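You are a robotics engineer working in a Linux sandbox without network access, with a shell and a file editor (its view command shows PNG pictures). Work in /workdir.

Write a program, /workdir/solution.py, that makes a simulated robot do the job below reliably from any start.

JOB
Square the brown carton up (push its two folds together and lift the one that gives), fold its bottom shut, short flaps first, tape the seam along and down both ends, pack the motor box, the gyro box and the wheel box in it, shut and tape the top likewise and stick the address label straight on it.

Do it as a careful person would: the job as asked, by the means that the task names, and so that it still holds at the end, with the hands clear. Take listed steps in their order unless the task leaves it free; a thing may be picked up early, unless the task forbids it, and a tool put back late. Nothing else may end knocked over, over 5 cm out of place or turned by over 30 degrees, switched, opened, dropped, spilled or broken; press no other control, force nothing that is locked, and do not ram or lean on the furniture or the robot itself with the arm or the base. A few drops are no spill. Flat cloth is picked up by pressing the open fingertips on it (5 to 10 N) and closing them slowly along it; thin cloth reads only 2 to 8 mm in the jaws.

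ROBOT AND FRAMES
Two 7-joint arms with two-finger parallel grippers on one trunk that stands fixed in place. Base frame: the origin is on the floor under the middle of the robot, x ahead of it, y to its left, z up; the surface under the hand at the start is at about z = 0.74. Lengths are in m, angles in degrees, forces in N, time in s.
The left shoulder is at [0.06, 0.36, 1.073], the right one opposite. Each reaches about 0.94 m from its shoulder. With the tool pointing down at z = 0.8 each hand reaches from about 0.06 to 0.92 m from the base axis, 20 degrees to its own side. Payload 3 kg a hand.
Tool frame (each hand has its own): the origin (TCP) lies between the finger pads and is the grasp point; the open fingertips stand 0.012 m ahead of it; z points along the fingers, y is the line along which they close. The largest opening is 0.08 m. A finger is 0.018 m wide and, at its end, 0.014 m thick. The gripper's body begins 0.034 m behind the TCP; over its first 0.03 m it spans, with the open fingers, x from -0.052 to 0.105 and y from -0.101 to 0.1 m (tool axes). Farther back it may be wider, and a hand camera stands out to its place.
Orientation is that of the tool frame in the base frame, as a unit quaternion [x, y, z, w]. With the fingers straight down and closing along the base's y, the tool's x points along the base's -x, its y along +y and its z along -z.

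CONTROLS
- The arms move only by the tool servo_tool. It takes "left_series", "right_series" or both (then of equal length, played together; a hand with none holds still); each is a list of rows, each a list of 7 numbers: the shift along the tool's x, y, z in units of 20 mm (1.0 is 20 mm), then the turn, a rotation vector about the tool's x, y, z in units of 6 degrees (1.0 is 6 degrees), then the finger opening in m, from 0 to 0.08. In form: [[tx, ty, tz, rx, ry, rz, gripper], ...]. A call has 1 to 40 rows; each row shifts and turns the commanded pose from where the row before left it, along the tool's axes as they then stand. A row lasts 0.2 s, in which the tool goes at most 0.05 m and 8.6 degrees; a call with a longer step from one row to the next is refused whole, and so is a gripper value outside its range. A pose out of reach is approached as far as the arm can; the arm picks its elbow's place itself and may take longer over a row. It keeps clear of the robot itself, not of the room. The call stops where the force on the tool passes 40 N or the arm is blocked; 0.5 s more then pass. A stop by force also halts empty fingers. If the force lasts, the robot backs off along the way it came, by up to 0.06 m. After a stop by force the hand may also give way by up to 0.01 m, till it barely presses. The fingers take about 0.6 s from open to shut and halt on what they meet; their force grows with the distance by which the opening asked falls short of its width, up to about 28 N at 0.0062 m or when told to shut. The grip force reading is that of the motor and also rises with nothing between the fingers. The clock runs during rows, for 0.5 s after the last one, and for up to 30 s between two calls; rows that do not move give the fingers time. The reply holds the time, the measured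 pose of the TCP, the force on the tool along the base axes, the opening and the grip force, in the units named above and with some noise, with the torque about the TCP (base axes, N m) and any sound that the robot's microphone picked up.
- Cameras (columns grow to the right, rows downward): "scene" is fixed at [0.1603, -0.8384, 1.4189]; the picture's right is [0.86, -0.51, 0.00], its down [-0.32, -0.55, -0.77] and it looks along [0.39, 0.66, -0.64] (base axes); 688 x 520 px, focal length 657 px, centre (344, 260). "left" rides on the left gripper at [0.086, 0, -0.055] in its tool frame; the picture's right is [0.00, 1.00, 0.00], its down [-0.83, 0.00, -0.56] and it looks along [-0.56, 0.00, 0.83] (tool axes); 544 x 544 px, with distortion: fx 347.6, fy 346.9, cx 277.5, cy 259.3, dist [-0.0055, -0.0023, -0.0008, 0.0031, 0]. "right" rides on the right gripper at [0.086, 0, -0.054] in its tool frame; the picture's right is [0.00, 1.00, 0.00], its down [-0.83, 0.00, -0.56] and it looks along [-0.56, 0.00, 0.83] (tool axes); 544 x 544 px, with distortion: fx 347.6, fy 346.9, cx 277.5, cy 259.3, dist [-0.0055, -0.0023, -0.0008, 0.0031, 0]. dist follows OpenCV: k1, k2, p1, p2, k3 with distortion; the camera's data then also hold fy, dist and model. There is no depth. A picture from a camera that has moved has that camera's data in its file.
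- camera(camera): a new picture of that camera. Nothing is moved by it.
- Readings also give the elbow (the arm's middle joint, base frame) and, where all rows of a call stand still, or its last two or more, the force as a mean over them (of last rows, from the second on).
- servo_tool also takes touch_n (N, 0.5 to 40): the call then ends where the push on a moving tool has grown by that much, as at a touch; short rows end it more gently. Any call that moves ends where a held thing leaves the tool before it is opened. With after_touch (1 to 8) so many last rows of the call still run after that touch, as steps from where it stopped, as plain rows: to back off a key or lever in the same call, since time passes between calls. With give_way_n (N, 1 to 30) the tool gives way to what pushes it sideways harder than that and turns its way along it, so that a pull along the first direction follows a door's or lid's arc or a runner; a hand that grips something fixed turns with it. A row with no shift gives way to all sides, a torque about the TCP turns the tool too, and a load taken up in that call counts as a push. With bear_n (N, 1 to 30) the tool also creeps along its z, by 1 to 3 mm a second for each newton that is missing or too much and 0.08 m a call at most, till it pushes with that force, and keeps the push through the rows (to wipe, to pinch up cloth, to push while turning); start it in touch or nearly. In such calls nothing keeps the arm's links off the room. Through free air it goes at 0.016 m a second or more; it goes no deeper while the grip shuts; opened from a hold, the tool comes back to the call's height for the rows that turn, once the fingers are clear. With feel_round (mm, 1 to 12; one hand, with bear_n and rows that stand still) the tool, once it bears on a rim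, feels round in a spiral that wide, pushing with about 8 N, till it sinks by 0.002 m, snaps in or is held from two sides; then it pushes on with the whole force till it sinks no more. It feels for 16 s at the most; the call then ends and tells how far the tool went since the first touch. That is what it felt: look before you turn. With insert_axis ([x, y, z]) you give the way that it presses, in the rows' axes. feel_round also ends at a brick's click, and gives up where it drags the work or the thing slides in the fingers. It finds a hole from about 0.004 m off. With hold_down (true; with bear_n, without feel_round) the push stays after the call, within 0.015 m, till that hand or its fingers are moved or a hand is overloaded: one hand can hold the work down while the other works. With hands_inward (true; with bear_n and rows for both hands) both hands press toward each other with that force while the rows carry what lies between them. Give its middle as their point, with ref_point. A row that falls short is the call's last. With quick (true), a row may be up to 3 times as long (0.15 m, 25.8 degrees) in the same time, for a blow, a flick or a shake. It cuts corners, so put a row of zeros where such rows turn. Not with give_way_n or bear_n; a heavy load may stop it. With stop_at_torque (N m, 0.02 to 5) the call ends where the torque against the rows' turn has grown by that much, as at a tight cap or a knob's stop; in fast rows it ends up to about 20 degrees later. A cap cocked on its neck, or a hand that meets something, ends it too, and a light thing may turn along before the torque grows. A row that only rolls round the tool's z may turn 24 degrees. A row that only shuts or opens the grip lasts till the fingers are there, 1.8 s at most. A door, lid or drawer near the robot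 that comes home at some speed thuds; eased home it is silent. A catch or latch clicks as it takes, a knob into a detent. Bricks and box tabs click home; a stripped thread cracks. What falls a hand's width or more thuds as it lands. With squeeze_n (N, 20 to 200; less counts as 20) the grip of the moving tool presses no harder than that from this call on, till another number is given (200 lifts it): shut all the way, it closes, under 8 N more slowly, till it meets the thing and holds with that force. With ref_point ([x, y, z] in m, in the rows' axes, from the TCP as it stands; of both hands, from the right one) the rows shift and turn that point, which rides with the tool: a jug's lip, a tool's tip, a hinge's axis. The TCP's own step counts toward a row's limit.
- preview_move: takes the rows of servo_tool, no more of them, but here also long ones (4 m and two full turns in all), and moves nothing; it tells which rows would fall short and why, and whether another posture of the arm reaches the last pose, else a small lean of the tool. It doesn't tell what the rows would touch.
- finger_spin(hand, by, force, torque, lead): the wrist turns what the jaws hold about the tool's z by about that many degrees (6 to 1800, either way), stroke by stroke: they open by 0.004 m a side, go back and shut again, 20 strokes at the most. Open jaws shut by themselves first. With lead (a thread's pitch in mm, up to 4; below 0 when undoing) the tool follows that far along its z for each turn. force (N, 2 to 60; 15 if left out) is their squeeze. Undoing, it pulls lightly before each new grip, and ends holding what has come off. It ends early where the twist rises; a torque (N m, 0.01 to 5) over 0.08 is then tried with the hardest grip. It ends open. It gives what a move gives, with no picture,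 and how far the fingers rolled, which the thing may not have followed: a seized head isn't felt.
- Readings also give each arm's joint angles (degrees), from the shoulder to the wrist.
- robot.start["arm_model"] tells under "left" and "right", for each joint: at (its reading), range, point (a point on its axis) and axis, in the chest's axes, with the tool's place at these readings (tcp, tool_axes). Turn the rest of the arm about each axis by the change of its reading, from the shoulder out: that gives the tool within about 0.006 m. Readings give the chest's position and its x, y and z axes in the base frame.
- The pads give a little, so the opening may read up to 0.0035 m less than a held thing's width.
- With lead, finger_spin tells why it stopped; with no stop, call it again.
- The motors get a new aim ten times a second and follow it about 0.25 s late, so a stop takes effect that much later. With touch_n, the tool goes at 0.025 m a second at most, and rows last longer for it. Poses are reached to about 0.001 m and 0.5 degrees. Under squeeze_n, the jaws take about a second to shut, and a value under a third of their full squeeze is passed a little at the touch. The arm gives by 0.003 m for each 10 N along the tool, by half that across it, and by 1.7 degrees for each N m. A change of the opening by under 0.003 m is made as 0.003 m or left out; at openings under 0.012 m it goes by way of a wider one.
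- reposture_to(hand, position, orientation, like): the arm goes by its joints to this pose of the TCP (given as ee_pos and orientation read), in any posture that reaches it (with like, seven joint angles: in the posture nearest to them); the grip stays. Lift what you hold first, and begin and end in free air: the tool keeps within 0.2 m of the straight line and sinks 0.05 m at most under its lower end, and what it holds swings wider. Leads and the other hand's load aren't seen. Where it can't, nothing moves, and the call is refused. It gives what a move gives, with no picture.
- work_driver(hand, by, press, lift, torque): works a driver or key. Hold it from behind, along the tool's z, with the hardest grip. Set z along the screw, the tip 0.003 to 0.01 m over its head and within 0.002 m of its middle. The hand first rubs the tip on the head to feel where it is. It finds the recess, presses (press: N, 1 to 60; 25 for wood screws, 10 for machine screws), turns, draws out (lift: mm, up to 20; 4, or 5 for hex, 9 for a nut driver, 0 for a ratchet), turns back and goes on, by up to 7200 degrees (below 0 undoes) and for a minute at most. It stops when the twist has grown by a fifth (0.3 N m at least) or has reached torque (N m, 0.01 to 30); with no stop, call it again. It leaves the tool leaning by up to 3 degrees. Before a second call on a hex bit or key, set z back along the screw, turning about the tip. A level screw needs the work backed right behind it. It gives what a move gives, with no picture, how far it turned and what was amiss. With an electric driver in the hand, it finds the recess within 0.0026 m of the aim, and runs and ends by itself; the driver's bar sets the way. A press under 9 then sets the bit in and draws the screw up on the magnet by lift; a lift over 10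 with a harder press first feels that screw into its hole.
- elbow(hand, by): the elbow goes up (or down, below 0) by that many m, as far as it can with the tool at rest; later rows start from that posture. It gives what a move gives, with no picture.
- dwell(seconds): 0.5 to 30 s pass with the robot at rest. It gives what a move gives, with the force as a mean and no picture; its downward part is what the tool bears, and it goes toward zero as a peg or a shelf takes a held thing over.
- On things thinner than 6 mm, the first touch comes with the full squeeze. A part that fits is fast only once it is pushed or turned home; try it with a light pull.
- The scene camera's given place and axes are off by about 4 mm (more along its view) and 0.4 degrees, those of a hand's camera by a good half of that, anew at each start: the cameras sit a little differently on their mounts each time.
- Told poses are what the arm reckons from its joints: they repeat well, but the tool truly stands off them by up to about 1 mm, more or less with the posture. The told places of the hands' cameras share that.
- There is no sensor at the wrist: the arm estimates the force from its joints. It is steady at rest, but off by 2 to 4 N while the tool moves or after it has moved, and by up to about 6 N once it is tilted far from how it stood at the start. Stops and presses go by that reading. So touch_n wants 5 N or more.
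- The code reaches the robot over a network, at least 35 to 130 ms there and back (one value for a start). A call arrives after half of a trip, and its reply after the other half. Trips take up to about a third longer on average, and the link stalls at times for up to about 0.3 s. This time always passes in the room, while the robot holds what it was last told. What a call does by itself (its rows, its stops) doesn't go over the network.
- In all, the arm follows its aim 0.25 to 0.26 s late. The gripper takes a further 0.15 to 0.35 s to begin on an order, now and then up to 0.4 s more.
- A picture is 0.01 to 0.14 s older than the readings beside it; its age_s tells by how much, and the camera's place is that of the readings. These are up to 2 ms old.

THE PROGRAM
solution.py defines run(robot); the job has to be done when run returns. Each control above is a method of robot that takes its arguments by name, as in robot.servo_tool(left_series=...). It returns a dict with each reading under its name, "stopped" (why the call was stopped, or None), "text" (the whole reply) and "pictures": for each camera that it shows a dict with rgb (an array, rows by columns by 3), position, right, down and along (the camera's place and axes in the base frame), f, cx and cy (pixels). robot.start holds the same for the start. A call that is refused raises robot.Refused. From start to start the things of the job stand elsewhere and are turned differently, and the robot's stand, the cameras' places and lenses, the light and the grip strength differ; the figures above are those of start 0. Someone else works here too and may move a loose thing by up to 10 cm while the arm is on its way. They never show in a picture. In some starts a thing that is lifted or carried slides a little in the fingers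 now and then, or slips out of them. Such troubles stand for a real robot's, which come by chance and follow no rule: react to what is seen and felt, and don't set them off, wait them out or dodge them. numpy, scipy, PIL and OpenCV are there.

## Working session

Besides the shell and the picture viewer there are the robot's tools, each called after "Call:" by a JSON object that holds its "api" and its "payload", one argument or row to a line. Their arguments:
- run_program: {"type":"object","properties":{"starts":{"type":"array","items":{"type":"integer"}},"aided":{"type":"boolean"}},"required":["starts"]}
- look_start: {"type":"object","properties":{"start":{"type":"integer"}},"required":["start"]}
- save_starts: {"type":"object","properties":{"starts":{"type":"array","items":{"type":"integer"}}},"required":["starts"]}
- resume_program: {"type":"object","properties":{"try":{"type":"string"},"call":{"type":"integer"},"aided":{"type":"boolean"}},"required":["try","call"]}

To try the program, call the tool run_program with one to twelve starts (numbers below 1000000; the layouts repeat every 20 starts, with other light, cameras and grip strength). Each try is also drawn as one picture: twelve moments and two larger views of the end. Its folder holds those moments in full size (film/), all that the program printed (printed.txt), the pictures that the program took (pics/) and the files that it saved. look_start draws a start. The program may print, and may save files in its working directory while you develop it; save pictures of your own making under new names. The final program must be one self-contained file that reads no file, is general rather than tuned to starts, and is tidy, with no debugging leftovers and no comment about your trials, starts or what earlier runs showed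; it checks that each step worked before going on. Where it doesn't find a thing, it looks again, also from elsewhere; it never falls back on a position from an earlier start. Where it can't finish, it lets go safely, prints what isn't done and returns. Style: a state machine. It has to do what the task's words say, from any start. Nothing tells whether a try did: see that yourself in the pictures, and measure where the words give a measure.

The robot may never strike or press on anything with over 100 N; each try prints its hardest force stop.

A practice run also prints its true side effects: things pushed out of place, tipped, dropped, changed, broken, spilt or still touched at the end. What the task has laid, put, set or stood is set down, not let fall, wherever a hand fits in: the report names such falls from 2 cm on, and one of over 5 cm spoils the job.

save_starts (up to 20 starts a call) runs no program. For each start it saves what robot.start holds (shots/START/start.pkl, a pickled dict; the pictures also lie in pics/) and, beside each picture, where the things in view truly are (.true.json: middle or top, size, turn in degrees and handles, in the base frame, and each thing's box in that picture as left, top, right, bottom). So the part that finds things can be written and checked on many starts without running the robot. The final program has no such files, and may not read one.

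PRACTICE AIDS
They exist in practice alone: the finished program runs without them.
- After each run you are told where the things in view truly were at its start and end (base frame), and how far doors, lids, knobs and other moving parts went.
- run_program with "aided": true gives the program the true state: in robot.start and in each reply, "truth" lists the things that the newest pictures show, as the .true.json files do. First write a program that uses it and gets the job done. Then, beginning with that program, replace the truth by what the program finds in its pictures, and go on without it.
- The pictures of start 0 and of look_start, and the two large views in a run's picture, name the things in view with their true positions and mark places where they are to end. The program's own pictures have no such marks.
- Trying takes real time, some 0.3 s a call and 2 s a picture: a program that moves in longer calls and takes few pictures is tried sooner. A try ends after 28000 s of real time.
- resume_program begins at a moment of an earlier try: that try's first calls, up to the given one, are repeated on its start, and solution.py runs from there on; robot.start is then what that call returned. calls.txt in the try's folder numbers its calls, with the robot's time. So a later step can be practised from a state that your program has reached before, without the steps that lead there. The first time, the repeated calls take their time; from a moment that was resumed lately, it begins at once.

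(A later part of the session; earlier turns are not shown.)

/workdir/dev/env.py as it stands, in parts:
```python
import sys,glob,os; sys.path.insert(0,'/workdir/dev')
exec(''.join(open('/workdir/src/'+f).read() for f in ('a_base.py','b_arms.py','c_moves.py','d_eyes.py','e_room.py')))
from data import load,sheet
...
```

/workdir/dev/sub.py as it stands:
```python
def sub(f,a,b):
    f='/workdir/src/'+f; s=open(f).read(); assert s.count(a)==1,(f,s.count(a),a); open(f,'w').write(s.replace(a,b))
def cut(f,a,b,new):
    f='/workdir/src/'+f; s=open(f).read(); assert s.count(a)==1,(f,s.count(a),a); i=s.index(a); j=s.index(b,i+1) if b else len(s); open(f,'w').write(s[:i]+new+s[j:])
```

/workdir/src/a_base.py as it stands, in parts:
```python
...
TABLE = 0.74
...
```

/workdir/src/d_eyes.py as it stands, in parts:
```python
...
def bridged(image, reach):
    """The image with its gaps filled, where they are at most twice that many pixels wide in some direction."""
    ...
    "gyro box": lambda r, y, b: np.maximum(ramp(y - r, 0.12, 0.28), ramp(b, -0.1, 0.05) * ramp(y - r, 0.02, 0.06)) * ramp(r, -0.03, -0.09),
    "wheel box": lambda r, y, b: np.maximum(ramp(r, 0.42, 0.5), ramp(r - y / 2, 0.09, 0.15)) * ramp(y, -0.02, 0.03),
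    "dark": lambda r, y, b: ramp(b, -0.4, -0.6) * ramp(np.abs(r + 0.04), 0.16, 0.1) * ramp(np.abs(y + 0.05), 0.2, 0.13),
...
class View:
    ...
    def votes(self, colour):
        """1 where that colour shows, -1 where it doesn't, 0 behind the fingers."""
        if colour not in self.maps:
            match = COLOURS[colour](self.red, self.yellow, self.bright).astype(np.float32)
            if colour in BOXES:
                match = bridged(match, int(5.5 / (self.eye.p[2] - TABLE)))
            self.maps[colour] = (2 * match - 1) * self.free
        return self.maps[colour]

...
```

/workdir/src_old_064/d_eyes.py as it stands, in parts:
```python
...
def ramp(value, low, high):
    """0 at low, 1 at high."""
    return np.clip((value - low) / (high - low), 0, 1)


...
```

View /workdir/tmp/m.png

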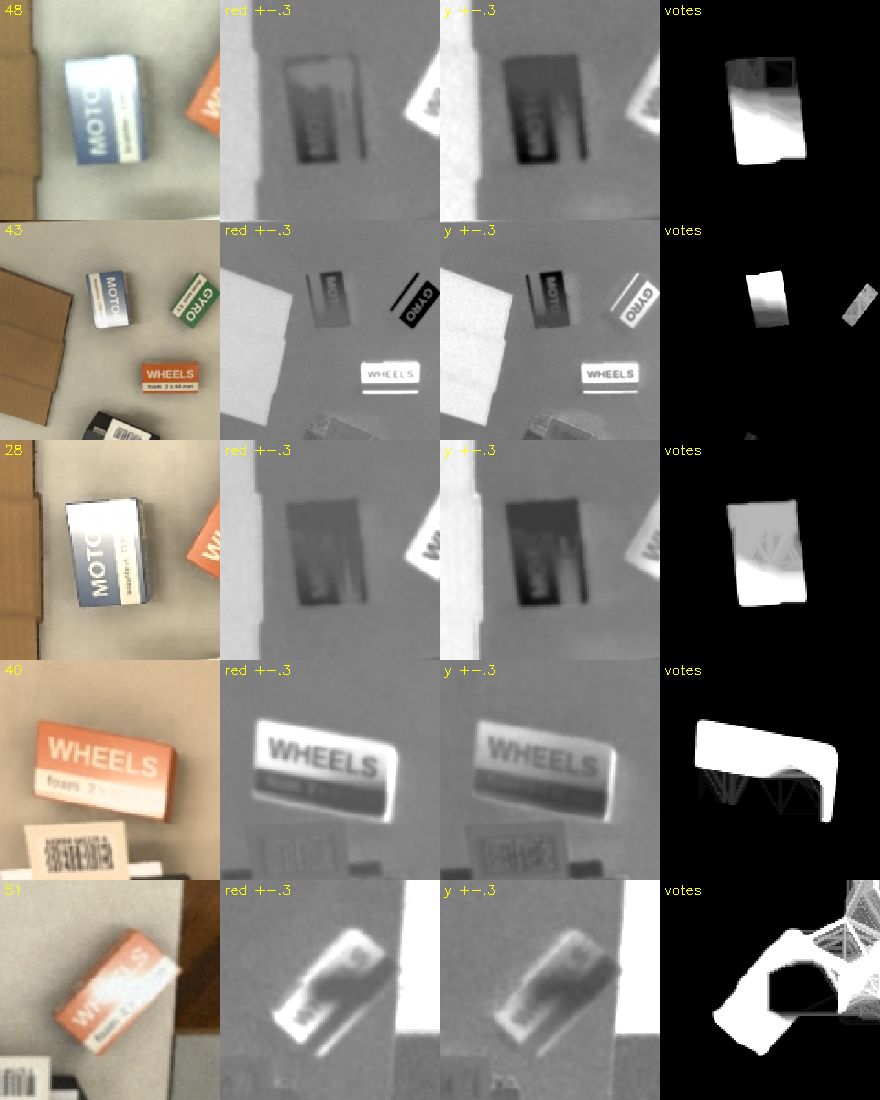

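```bash
cd /workdir; cat > tmp/ed.py <<'E'
exec(open('/workdir/dev/sub.py').read())
sub('d_eyes.py',"match = bridged(match, int(5.5 / (self.eye.p[2] - TABLE)))","glare = ramp(self.bright, 0.15, 0.3)\n                match = np.maximum(bridged(match, int(5.5 / (self.eye.p[2] - TABLE))), glare / 2)")
sub('d_eyes.py',"ramp(r - y / 2, 0.09, 0.15)) * ramp(y, -0.02, 0.03),","ramp(r - y / 2, 0.09, 0.15)) * ramp(y, -0.02, 0.03) * ramp(r + b, -0.9, -0.7),")
E
python3 tmp/ed.py; OMP_NUM_THREADS=1 python3 tmp/k33.py | head -7; sed -n '/== pack call 294/,/== hold_shut call 386/p' runs/078_start49/log.txt | cut -c1-220; ls runs/078_start49/data | sed -n '/^30[0-9]/,/^38[0-9]/p' | tr '\n' ' '
```

```text
281
l1.5 0 75 pos [2.1 3.7 5.4 6.1] yaw [ 0.9  3.7  6.7 10.9] q [0.25 0.34 0.59 0.8 ]
l1.5 1 89 pos [1.9 3.7 4.6 4.9] yaw [0.7 2.7 5.1 6.4] q [0.45 0.49 0.7  0.87]
l1.5 2 117 pos [1.6 3.1 4.  5.1] yaw [0.4 1.2 2.3 2.7] q [0.27 0.59 0.89 0.94]
(0, np.float64(3.288867925014298), 8.082768864361185, np.float64(0.24790329215550186), '078_start48/data/009_survey_left.pkl')
(2, np.float64(2.560434699664373), 0.9604030866552193, np.float64(0.27257486028865074), '074_start40/data/006_survey_left.pkl')
(0, np.float64(1.130112541226008), 2.404030534891092, np.float64(0.3275121723593929), '076_start43/data/023_make_room_left.pkl')
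== pack call 294 t=608
   299 carton at 0.491 -0.068 25 flaps 0 -2 -49 -47 (0 -0 -49 -48) err   0.6  -1.3   1.0 sh 87.1 q0.79
   304 wheel box at 0.444 0.164 167 err  -1.3  -0.8   0.1 q0.97
   307 wheel box at 0.445 0.164 167 err   0.3  -0.5   0.4 q0.98
   STOP 310 stopped in row 8 (left hand): the held thing left the tool; the commanded pose is now the measured one
   SOUND 310 ['thud']
pack: a thing has slipped out of the fingers
  313 t=634  l[0.473 0.061 1.000] F[1 -0 0] g0.0 j4=132| r[0.440 -0.520 1.080] F[0 2 -3] g79.8 j4=142| thud  btf=-47.9 fbf=90.3 ftf=-48.6 lw=87.1 rbf=90 | C [0.459, -0.005, 0.786] yaw 24.0 tilt 90
      l [ 22  -2  13 132   1  50  41] elbow [0.12 0.32 1.39]
      r [-27 -24   4 142   2  62 -24] elbow [ 0.01 -0.33  1.4 ]
== pack call 314 t=636
   319 carton at 0.491 -0.068 25 flaps 0 -2 -49 -47 (0 -0 -49 -48) err   0.5  -1.6   0.8 sh 87.1 q0.80
   323 wheel box at 0.461 0.117 4 err  -2.0  -0.4   0.3 q0.95
   326 wheel box at 0.463 0.118 4 err  -0.3   0.2   0.4 q0.99
   in hand wheel box [0.1 0.  2.6] 0.4 q0.49 true [ 0.6 -0.3  1.7] tilt 1
== fold_short_flaps call 338 t=675
   343 carton at 0.493 -0.085 21 flaps 0 -2 -67 -47 (0 -0 -64 -48) err   0.7  -1.7   0.7 sh 87.1 q0.73
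== fold_long_flaps call 354 t=718
   359 carton at 0.495 -0.085 21 flaps 60 60 -67 -47 (58 59 -64 -48) err   0.4  -1.8   0.8 sh 87.1 q0.79
== hold_shut call 370 t=772
   375 carton at 0.489 -0.063 9 flaps 70 58 28 48 (88 84 -64 49) err   2.7  22.1 -11.8 sh 87.1 q0.80
   382 carton at 0.494 -0.085 21 flaps 90 90 -74 90 (90 94 -72 86) err  -1.6   0.5  -0.3 sh 87.1 q0.85
hold_shut: the flaps are not held shut
  385 t=799  l[0.431 -0.076 0.842] F[-3 4 15] g59.7 j4=122| r[0.527 -0.171 1.006] F[-3 1 -2] g80.1 j4=132|  bbf=90.1 btf=85.9 fbf=90.1 ftf=-72.3 lbf=89.7 ltf=94 lw=87.1 rbf=89.7 rtf=89.5 | C [0.468, -0.021, 0.786] yaw 21
      l [  49   27   -9  122 -105   -4  108] elbow [0.21 0.21 1.32]
      r [ -22   -3   40  132   20   53 -104] elbow [ 0.12 -0.33  1.39]
== hold_shut call 386 t=801
304_pack_left.pkl 307_pack_left.pkl 317_pack_left.pkl 319_pack_right.pkl 323_pack_left.pkl 326_pack_left.pkl 331_pack_left.pkl 337_pack_left.pkl 341_fold_short_flaps_left.pkl 343_fold_short_flaps_right.pkl 357_fold_long_flaps_left.pkl 359_fold_long_flaps_right.pkl 373_hold_shut_left.pkl 375_hold_shut_right.pkl 382_hold_shut_right.pkl 
```

```bash
cd /workdir; wc src/*; cat src/a_base.py src/b_arms.py src/c_moves.py
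```

```text
  170   553  4297 src/a_base.py
  211  1166 10241 src/b_arms.py
  214  1406  9141 src/c_moves.py
  361  2331 18408 src/d_eyes.py
  269  1814 15055 src/e_room.py
  613  3076 31148 src/f_job.py
 1838 10346 88290 total
"""Square, shut, tape, pack, close and label a carton with two arms."""

import math
import re
from collections import Counter
from contextlib import contextmanager, suppress
from typing import NamedTuple

import cv2
import numpy as np
from scipy.optimize import least_squares, minimize
from scipy.spatial.transform import Rotation

# ---------------------------------------------------------------- geometry

X, Y, Z = np.eye(3)
ORIGIN = np.zeros(3)


def vec(*values):
    return np.array(values, float)


def unit(v):
    return v / np.linalg.norm(v)


def sin(degrees):
    return math.sin(math.radians(degrees))


def cos(degrees):
    return math.cos(math.radians(degrees))


def wrap(degrees, period=360):
    """The equal angle nearest to zero."""
    return (degrees + period / 2) % period - period / 2


def heading(v):
    return math.degrees(math.atan2(v[1], v[0]))


def ramp(value, low, high):
    """0 at low, 1 at high."""
    return np.clip((value - low) / (high - low), 0, 1)


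def span(start, stop, step):
    """Values after start, up to stop, at most step apart."""
    count = max(1, math.ceil(abs(stop - start) / step - 1e-9))
    return np.linspace(start, stop, count + 1)[1:]


def turned(axis, degrees):
    return cv2.Rodrigues(axis * math.radians(degrees))[0]


def axes(z, x):
    """The orientation with that z axis and its x axis nearest to x."""
    z = unit(z)
    x = unit(x - z * (x @ z))
    return np.column_stack([x, np.cross(z, x), z])


class Pose(NamedTuple):
    p: np.ndarray
    R: np.ndarray

    def __call__(self, points):
        return self.p + np.asarray(points) @ self.R.T

    def __matmul__(self, other):
        return Pose(self(other.p), self.R @ other.R)

    def inverse(self):
        return Pose(-self.p @ self.R, self.R.T)

    def shifted(self, shift):
        return Pose(self.p + shift, self.R)

    def blend(self, other, share):
        turn = Rotation.from_matrix(self.R.T @ other.R).as_rotvec()
        return Pose(self.p + share * (other.p - self.p), self.R @ cv2.Rodrigues(share * turn)[0])

    def angle_to(self, other):
        return math.degrees(math.acos(np.clip((np.trace(self.R.T @ other.R) - 1) / 2, -1, 1)))

    @property
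    def yaw(self):
        return heading(self.R[:, 0])


def place(x, y, z, yaw=0.0):
    return Pose(vec(x, y, z), turned(Z, yaw))


def twist(axis, degrees):
    return Pose(ORIGIN, turned(axis, degrees))


def apart(a, b):
    return np.linalg.norm((a.p - b.p)[:2])


def corners(low, high):
    return np.stack(np.meshgrid(*zip(low, high)), -1).reshape(-1, 3)


def circle(radius, count=48):
    return np.array([vec(radius * cos(angle), radius * sin(angle), 0) for angle in np.arange(count) * 360 / count])


def put(own, point, R):
    """The pose with orientation R whose own point lies at point."""
    return Pose(point - R @ own, R)


# ---------------------------------------------------------------- the things

TABLE = 0.74

# The carton's frame lies in the middle of its walls, x along the seam, z toward the end in work.
LENGTH, WIDTH = 0.095, 0.0675  # half of the inside
BOARD = 0.0035
FLAP = 0.067
SHORT_HINGE, LONG_HINGE, LID = 0.0415, 0.0455, 0.0465
ON_SIDE, ON_FLAPS, ON_BOTTOM = TABLE + 0.071, TABLE + 0.113, TABLE + LID  # heights of that middle
FLAT_LENGTH, FLAT_WIDTH = LENGTH + WIDTH, 0.1115

BOXES = {"motor box": vec(0.068, 0.048, 0.036), "gyro box": vec(0.060, 0.042, 0.026),
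         "wheel box": vec(0.086, 0.045, 0.030)}

# The gun's frame lies in its handle, x toward the roller, y toward the roll.
GUN_HEIGHT = TABLE + 0.029
HANDLE = corners((-0.1, -0.011, -0.012), (0.03, 0.011, 0.012))
ROLLER = vec(0.194, -0.033, 0)
ROLL, ROLL_RADIUS = vec(0.0875, 0.0265, 0), 0.055
TAIL = 0.052  # of tape down each end

LEAFLET_LEAN = 36


class Trouble(Exception):
    """A step did not go as it should."""


class OutOfReach(Trouble):
    """A hand fell short of a pose."""

    def __str__(self):
        return f"the {self.args[0]} hand fell short"


class Lost(Trouble):
    """A thing has slipped out of the hands."""


class Unseen(Trouble):
    """A thing was not found in the pictures."""

    def __str__(self):
        return f"the {self.args[0]} was not found"


def expect(condition, trouble, kind=Trouble):
    if not condition:
        raise kind(trouble)


# ---------------------------------------------------------------- the arms

HANDS = LEFT, RIGHT = "left", "right"
SIDE = {LEFT: 1, RIGHT: -1}
SHOULDER = {hand: vec(0.06, 0.36 * SIDE[hand], 1.073) for hand in HANDS}
DOWN = axes(-Z, -X)
WRIST_MIDDLE = -45
CLEAR_HEIGHT = 1.04
PARK = {LEFT: Pose(vec(0.44, 0.24, 1.08), DOWN), RIGHT: Pose(vec(0.44, -0.52, 1.08), DOWN)}
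PARK_JOINTS = {LEFT: [18, -25, 0, 145, 0, 60, 18], RIGHT: [-23, -23, 0, 143, 0, 60, -23]}
ELBOW_OUT = [-38, 36, 58, 96, -15, 80, -78]  # of the right arm, so that the left hand can work beside its forearm
WRIST_ACROSS = [45, 0, 0, 140, 115, 30, -135]  # of the left arm, so that its hand can point to the right


def hand_parts(opening):
    """Boxes that outline a hand: fingers, palm, motor, camera and wrist."""
    return [((-0.009, opening / 2, -0.034), (0.009, opening / 2 + 0.015, 0.012)),
            ((-0.009, -opening / 2 - 0.015, -0.034), (0.009, -opening / 2, 0.012)),
            ((-0.019, -0.102, -0.15), (0.019, 0.102, -0.036)),
            ((-0.052, -0.016, -0.078), (-0.026, 0.016, -0.034)),
            ((0.067, -0.013, -0.075), (0.105, 0.013, -0.036)),
            ((-0.042, -0.042, -0.26), (0.042, 0.042, -0.1))]


def lean_and_spin(R):
    """Splits an orientation into a lean from the vertical and a spin from DOWN."""
    axis = np.cross(-Z, R[:, 2])
    size = np.linalg.norm(axis)
    lean = axis / size * math.atan2(size, -R[2, 2]) if size > 1e-9 else ORIGIN
    return lean, heading(-cv2.Rodrigues(-lean)[0] @ R[:, 0])


def wrist_angle(hand, pose, near=WRIST_MIDDLE):
    """About what the last joint reads at that pose, and the spin that goes with it."""
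    bearing = heading(pose.p - SHOULDER[hand])
    angle = near + wrap(SIDE[hand] * (lean_and_spin(pose.R)[1] - bearing) - near)
    return angle, bearing + SIDE[hand] * angle


def within_reach(hand, pose):
    """That pose, drawn in or out if the arm would be stretched or folded up."""
    arm = pose(-0.23 * Z) - SHOULDER[hand]
    out, limits = math.hypot(*arm[:2]), np.sqrt(np.maximum(vec(0.3, 0.76) ** 2 - arm[2] ** 2, 0))
    return pose.shifted((np.clip(out, *limits) - out) * unit(arm * (X + Y)))


class Arms:
    """Moves the hands through poses given in the base frame."""

    def __init__(self, robot):
        self.robot = robot
        self.reading = robot.start
        self.aim = {hand: self.pose(hand) for hand in HANDS}
        self.opening = {hand: float(np.clip(self.gap(hand), 0, 0.08)) for hand in HANDS}
        self.heard = ""
        self.trail = []

    def pose(self, hand):
        turn = Rotation.from_quat(self.reading[hand + "_orientation"])
        return Pose(vec(*self.reading[hand + "_ee_pos"]), turn.as_matrix())

    def gap(self, hand):
        return self.reading[hand + "_finger_gap"]

    def holds(self, hand):
        """Whether the shut fingers are kept apart by something thick."""
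        return self.opening[hand] == 0 and self.gap(hand) > 0.012

    def squeeze(self):
        """By how much a thing between the hands keeps them farther apart than they were told to be."""
        return np.linalg.norm(self.pose(LEFT).p - self.pose(RIGHT).p) - np.linalg.norm(self.aim[LEFT].p - self.aim[RIGHT].p)

    def order(self, control, **arguments):
        try:
            self.reading = getattr(self.robot, control)(**arguments)
        except self.robot.Refused as refusal:
            raise Trouble(f"the robot refused: {refusal}") from None
        self.heard += " ".join(str(value) for key, value in self.reading.items() if "heard" in key)

    def dwell(self, seconds):
        self.order("dwell", seconds=seconds)

    def settle(self, hands=HANDS):
        """Takes the measured poses for the commanded ones."""
        for hand in hands:
            self.aim[hand] = self.pose(hand)

    def rows(self, hand, poses):
        rows, last = [], self.aim[hand]
        for pose in poses:
            step = last.inverse() @ pose
            turn = Rotation.from_matrix(step.R).as_rotvec(degrees=True)
            rows.append([*map(float, step.p / 0.02), *map(float, turn / 6), self.opening[hand]])
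            last = pose
        return rows

    def play(self, paths, **options):
        """One row for each pose. Tells whether a touch that was asked for ended it."""
        count = len(next(iter(paths.values())))
        for first in range(0, count, 40):
            part = {hand: path[first:first + 40] for hand, path in paths.items()}
            holding = [hand for hand in part if self.holds(hand)]
            self.order("servo_tool", **{hand + "_series": self.rows(hand, path) for hand, path in part.items()}, **options)
            stopped = self.reading["stopped"] or ""
            row = re.search(r"row (\d+)", stopped)
            gone = int(row[1]) - 1 if row else 40
            self.trail.append(({hand: [self.aim[hand], *path[:gone]] for hand, path in part.items()}, dict(self.opening)))
            self.aim.update({hand: path[-1] for hand, path in part.items()})
            touched = "touch_n" in options and "force on the tool" in stopped
            short = [hand for hand in part if hand + " hand out of reach" in self.reading["text"]]
            if stopped or short:
                self.settle(HANDS if stopped and "changed by" not in stopped else part)
            expect(all(map(self.holds, holding)), "a thing has slipped out of the fingers", Lost)
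            if touched:
                return True
            expect(not stopped, "a move was " + stopped.split(";")[0].split(" (the")[0])
            if short:
                raise OutOfReach(short[0])
        return False

    def move(self, ways, opening=None, step=0.04, turn=8, **options):
        """Straight lines from pose to pose; with two hands, their poses are reached together."""
        if opening is not None:
            self.opening.update({hand: float(opening) for hand in ways})
        paths = {hand: [] for hand in ways}
        now = {hand: self.aim[hand] for hand in ways}
        for goals in zip(*ways.values()):
            goals = dict(zip(ways, goals))
            size = max(max(np.linalg.norm(goal.p - now[hand].p) / step, goal.angle_to(now[hand]) / turn)
                       for hand, goal in goals.items())
            for hand, goal in goals.items():
                paths[hand] += [now[hand].blend(goal, share) for share in span(0, 1, 1 / max(size, 1))]
            now = goals
        return self.play(paths, **options)

    def shift(self, hands, by, **options):
        return self.move({hand: [self.aim[hand].shifted(by)] for hand in hands}, **options)

    def grip(self, hand, opening):
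        self.opening[hand] = float(opening)
        self.order("servo_tool", **{hand + "_series": self.rows(hand, [self.aim[hand]])})
        self.trail.append(({hand: [self.aim[hand]]}, dict(self.opening)))

    @contextmanager
    def undone_on_trouble(self):
        """If something goes wrong within, the hands go back the way they came, and so put back what they hold."""
        self.trail = []
        try:
            yield
        except Lost:
            raise
        except Trouble:
            for ways, openings in self.trail[::-1]:
                for hand in ways:
                    if self.opening[hand] != openings[hand]:
                        self.grip(hand, openings[hand])
                self.move({hand: way[::-1] for hand, way in ways.items()}, step=0.02, turn=8.5)
            raise

    def flight(self, hand, goal, height):
        """Up, over and down, turning the way that the wrist allows."""
        start = self.aim[hand]
        spins = (wrist_angle(hand, start, self.reading[hand + "_joint angles"][6])[1],
                 wrist_angle(hand, goal)[1])
        leans = lean_and_spin(start.R)[0], lean_and_spin(goal.R)[0]
        ends = [pose.shifted(Z * max(0, height - pose.p[2])) for pose in (start, goal)]
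        size = max(np.linalg.norm(ends[1].p - ends[0].p) / 0.045,
                   math.hypot(spins[1] - spins[0], math.degrees(np.linalg.norm(leans[1] - leans[0]))) / 7.5)
        over = [Pose(ends[0].p + share * (ends[1].p - ends[0].p),
                     cv2.Rodrigues(leans[0] + share * (leans[1] - leans[0]))[0]
                     @ turned(Z, spins[0] + share * (spins[1] - spins[0])) @ DOWN)
                for share in span(0, 1, 1 / max(size, 1))]
        return [ends[0]], over, [goal]

    def fly(self, goals, opening, height):
        ways = {hand: [] for hand in goals}
        for legs in zip(*(self.flight(hand, goal, height) for hand, goal in goals.items())):
            count = max(map(len, legs))
            for hand, leg in zip(goals, legs):
                ways[hand] += leg + leg[-1:] * (count - len(leg))
        pace = 0.55 if any(map(self.holds, goals)) else 1
        self.move(ways, opening=opening, step=0.048 * pace, turn=8.4 * pace)

    def travel(self, goals, opening=None, height=CLEAR_HEIGHT):
        """Takes hands through free air, above that height; an arm that falls short draws back and starts anew."""
        try:
            self.fly(goals, opening, height)
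        except OutOfReach as short:
            hand, = short.args
            if "other arm" in self.reading["text"]:
                self.shift([hand], 0.1 * SIDE[hand] * Y)
            else:
                self.reposture(hand, PARK[hand], PARK_JOINTS[hand])
            self.fly(goals, opening, height)

    def reposture(self, hand, pose, joints):
        """Takes a hand to that pose, with the arm's joints about at those angles."""
        self.order("reposture_to", hand=hand, position=pose.p.tolist(), like=joints,
                   orientation=Rotation.from_matrix(pose.R).as_quat().tolist())
        if self.reading["stopped"]:
            self.settle()
            raise Trouble(f"the {hand} arm was stopped while it changed its posture")
        self.aim[hand] = pose

    def park(self, hands=HANDS):
        """Takes the hands out of the way, and elbows that have wandered back to their usual places."""
        self.travel({hand: PARK[hand] for hand in hands})
        for hand in hands:
            if np.abs(vec(*self.reading[hand + "_joint angles"]) - PARK_JOINTS[hand]).max() > 15:
                self.reposture(hand, PARK[hand], PARK_JOINTS[hand])

# ---------------------------------------------------------------- where the hands go
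# Each function gives hand poses in the frame of the thing that is worked on.

NEAR_EDGE, FAR_EDGE = vec(0.009, 0, 0.012), vec(-0.009, 0, 0.012)  # of the fingertips, as from the camera
GUN_GRIP = Pose(0.017 * X, np.diag([-1.0, 1, -1]))
CLAMP_OPENING, HOLD_OPENING, SHORT_OPENING = 0.03, 0.042, 0.055
GRASP_SLACK = 0.02  # by which the jaws are wider than a box
FAR_LEAN = 15  # of the gun at the carton's far end


def leaning(push, degrees, camera):
    """Fingers down and tipped toward push; camera tells the side on which the camera rides."""
    return axes(push * sin(degrees) - Z * cos(degrees), camera)


def at(frame, beats):
    """Turns a list of {hand: pose in that frame} into {hand: list of poses in the base frame}."""
    return {hand: [frame @ beat[hand] for beat in beats] for hand in beats[0]}


def backstop(rise=0.0):
    """The left fingertips behind the flat carton's left fold."""
    return put(FAR_EDGE, vec(-FLAT_LENGTH - 0.0075, 0, rise), leaning(X, 5, -X))


def at_fold(x, z):
    """The right fingertips at the flat carton's right fold."""
    return put(NEAR_EDGE, vec(x, 0, z), leaning(-X, 20, -X))


def at_both_folds():
    return {LEFT: backstop(0.007), RIGHT: at_fold(FLAT_LENGTH + 0.01, 0.0082)}


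def opening_arc(angle):
    """Where the right fold is led while the walls stand at that angle, and how the backstop rises.

    Past the ride angle the left wall leans on the left hand's body, and the carton slides away from it.
    """
    ride, arm = 49.7, 0.0625
    leaned = max(angle, ride)
    x = 0.138 + 2 * WIDTH * (cos(angle) - 1) + np.interp(angle, (10, 30), (0, 0.008)) + arm * (cos(ride) - cos(leaned))
    z = 0.0082 + 2 * WIDTH * (sin(angle) - 0.035) - np.interp(angle, (50, 60), (0, 0.002))
    return x, z, arm * (sin(leaned) - sin(ride))


def on_top_wall(angle, rise):
    """The left fingertips on the upper wall, while the end walls stand at that angle."""
    return backstop(rise + 2 * WIDTH * sin(angle) + 0.004).shifted((0.078 + 2 * WIDTH * cos(angle)) * X)


def tube_hold(gap, rise=0.0):
    """Both hands from above on the end walls of the squared tube, which lies with its top flaps toward y.

    They are rolled, so that the two fingertips of each bear at different heights and keep the walls upright.
    """
    reach = LENGTH + BOARD + gap
    return {LEFT: put(FAR_EDGE, vec(-reach, 0, 0.044 + rise), turned(X, 20) @ leaning(X, 22, -X)),
            RIGHT: put(NEAR_EDGE, vec(reach, 0, 0.044 + rise), turned(X, -20) @ leaning(-X, 22, -X))}


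def tube_clamp(gap):
    """Both hands from the sides on the tube's end walls, rolled so that they can tip it a quarter turn."""
    down = Y * sin(55) - Z * cos(55)
    return {hand: put(NEAR_EDGE, vec(0, -0.018, 0.038) - inward * (LENGTH + BOARD + gap),
                      axes(inward * cos(18) + down * sin(18), inward))
            for hand, inward in ((LEFT, X), (RIGHT, -X))}


def flap_pinch(rise=0.0):
    """The right hand astride the upright right long flap."""
    return Pose(vec(0, -WIDTH - BOARD / 2, LONG_HINGE + FLAP - 0.016 + rise), DOWN)



def on_short_flaps(inside, height):
    """Each hand astride an end wall, its inner fingertip that far inside and above the hinge."""
    beat = {}
    for hand, inward in ((LEFT, X), (RIGHT, -X)):
        R = leaning(inward, 18, SIDE[hand] * Y) @ turned(Y, -18)
        finger = vec(0, math.copysign(SHORT_OPENING / 2, R[:, 1] @ inward), 0.012)
        beat[hand] = put(finger, inward * (inside - LENGTH) + Z * (SHORT_HINGE + height), R)
    return beat


def on_long_flaps(angle, rise=0.0):
    """The fingertips on the outside of the long flaps, folded in by that angle."""
    beat = {}
    for hand in HANDS:
        inward = -SIDE[hand] * Y
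        R = leaning(inward, 22, -inward)
        along, face = inward * sin(angle) + Z * cos(angle), Z * sin(angle) - inward * cos(angle)
        reach = FLAP * along + 0.019 * R[:, 2] if angle < -22 else 0.048 * along
        point = -inward * WIDTH + Z * (LONG_HINGE + rise) + reach + BOARD * face - SIDE[hand] * 0.02 * X
        beat[hand] = put(FAR_EDGE, point, R)
    return beat


def in_long_flaps(angle, rise=0.0):
    """The fingertips on the inside of the long flaps, folded in by that angle."""
    beat = {}
    for hand in HANDS:
        inward = -SIDE[hand] * Y
        point = (-inward * WIDTH + Z * (LONG_HINGE + rise) - SIDE[hand] * 0.02 * X
                 + 0.05 * (inward * sin(angle) + Z * cos(angle)))
        beat[hand] = put(NEAR_EDGE, point, leaning(inward, 20, -inward))
    return beat


def on_both_short_flaps(rise):
    """The left fingertips on both short flaps, out of the right long flap's sweep."""
    return put(NEAR_EDGE, vec(0, 0.04, SHORT_HINGE + rise), leaning(-Y, 12, Y))


def box_grip(size, rise=0.0):
    """A hand on the box's upper rim, a little toward the end at which its camera rides."""
    return Pose(vec(-0.014, 0, size[2] / 2 + 0.003 + rise), DOWN)


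def in_carton(end, height):
    """A hand between the short flaps, toward that end (1 is far, -1 near), its camera toward the other."""
    return Pose(vec(0.029 * end, 0, height), axes(-Z, -end * X))


def across_seam(rise):
    """The left fingertips on both long flaps, near the robot's end, the wrist away from the right arm."""
    push = vec(cos(50), -sin(50), 0)
    return put(NEAR_EDGE, vec(-0.06, 0, LID + rise), leaning(push, 30, -push))


def across_far_end(rise):
    """The right fingertips on both long flaps alike, so that they don't turn the carton."""
    return put(NEAR_EDGE, vec(0.07, 0, LID + rise), leaning(-X, 30, -X))


def beside_seam(rise):
    """The left fingertips on the left edge of the lid, out of the gun's way."""
    return put(NEAR_EDGE, vec(-0.01, 0.058, LID + rise), leaning(-Y, 30, Y))


def gun_at(x, z, lean, skew=0.0):
    """The gun with its roller there, running toward the robot, its handle leaning back by that angle.

    The farther it leans, the more of the skew turns it to the left, about the roller's right end.
    """
    nose, roll = -Z * cos(lean) - X * sin(lean), X * cos(lean) - Z * sin(lean)
    R = turned(Z, skew * ramp(lean, -10, -45)) @ np.column_stack([nose, roll, np.cross(nose, roll)])
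    return put(ROLLER + 0.025 * Z, vec(x, -0.025, z), R)


def close_stations(*stations):
    """Stations of (x, z, lean) on the way through those, close enough to keep the roller on its line."""
    found = []
    for start, stop in zip(stations, stations[1:]):
        start, stop = vec(*start), vec(*stop)
        size = max(math.hypot(*(stop - start)[:2]) / 0.007, abs(stop[2] - start[2]) / 3, 1)
        found += [start + share * (stop - start) for share in span(0, 1, 1 / size)]
    return found


def side_clamp(lean, gap):
    """Both hands on the long walls of the carton standing upright, leaning from above by that angle.

    With a lean below 0 they lean from below, and the fingertips' other edge bears.
    """
    beat = {}
    for hand in HANDS:
        inward = -SIDE[hand] * Y
        R = axes(inward * cos(lean) - Z * sin(lean), Z)
        edge, height = (NEAR_EDGE, 0.022) if lean >= 0 else (FAR_EDGE, 0.004)
        beat[hand] = put(edge, height * Z - inward * (WIDTH + BOARD + gap), R)
    return beat


CAMERA = Pose(vec(0.086, 0, -0.055), Rotation.from_matrix(
    np.column_stack([Y, vec(-0.828, 0, -0.561), vec(-0.561, 0, 0.828)])).as_matrix())


def viewpoint(target, bearing, elevation, distance):
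    """The hand whose camera sees the target from that bearing, clear of its own fingers."""
    back = vec(cos(bearing), sin(bearing), 0)
    eye = target + distance * (back * cos(elevation) + Z * sin(elevation))
    along = -back * cos(elevation - 8) - Z * sin(elevation - 8)
    return Pose(eye, axes(along, np.cross(back, Z))) @ CAMERA.inverse()



def on_label(x, z, pitch):
    """The left hand holding the label by the end from which the frame's x runs."""
    return Pose(vec(x, 0, z), axes(X * cos(pitch) - Z * sin(pitch), Y))


def label_press(x, z, lean=0):
    """The right fingertips side by side on the label, leaning away from the left hand."""
    return put(NEAR_EDGE if lean else 0.012 * Z, vec(x, 0, z), leaning(-X, lean, X))


def above(point, attempt=0):
    """A viewpoint over that point of the table; each further attempt looks from elsewhere."""
    bearing, elevation = ((180, 76), (150, 68), (210, 68))[attempt % 3]
    return viewpoint(vec(np.clip(point[0], 0.42, 0.7), point[1], TABLE), bearing, elevation, 0.42)


def around(pose, attempt=0):
    """Viewpoints for both hands, across opposite corners of the carton."""
    bearing = 65 + wrap(pose.yaw - 15, 90) + (0, -18, 18)[attempt % 3]
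    return {hand: viewpoint(pose.p, bearing - 180 * (hand == RIGHT), 48, 0.33 + 0.03 * (attempt > 0)) for hand in HANDS}


def facing_ends(pose, attempt=0):
    """Viewpoints from which the left hand sees the carton's lid and far end, the right hand its lid and near end."""
    bearing = pose.yaw + (36, 28, 44)[attempt % 3]
    return {hand: viewpoint(pose.p, bearing - 180 * (hand == RIGHT), 42, 0.37) for hand in HANDS}
```

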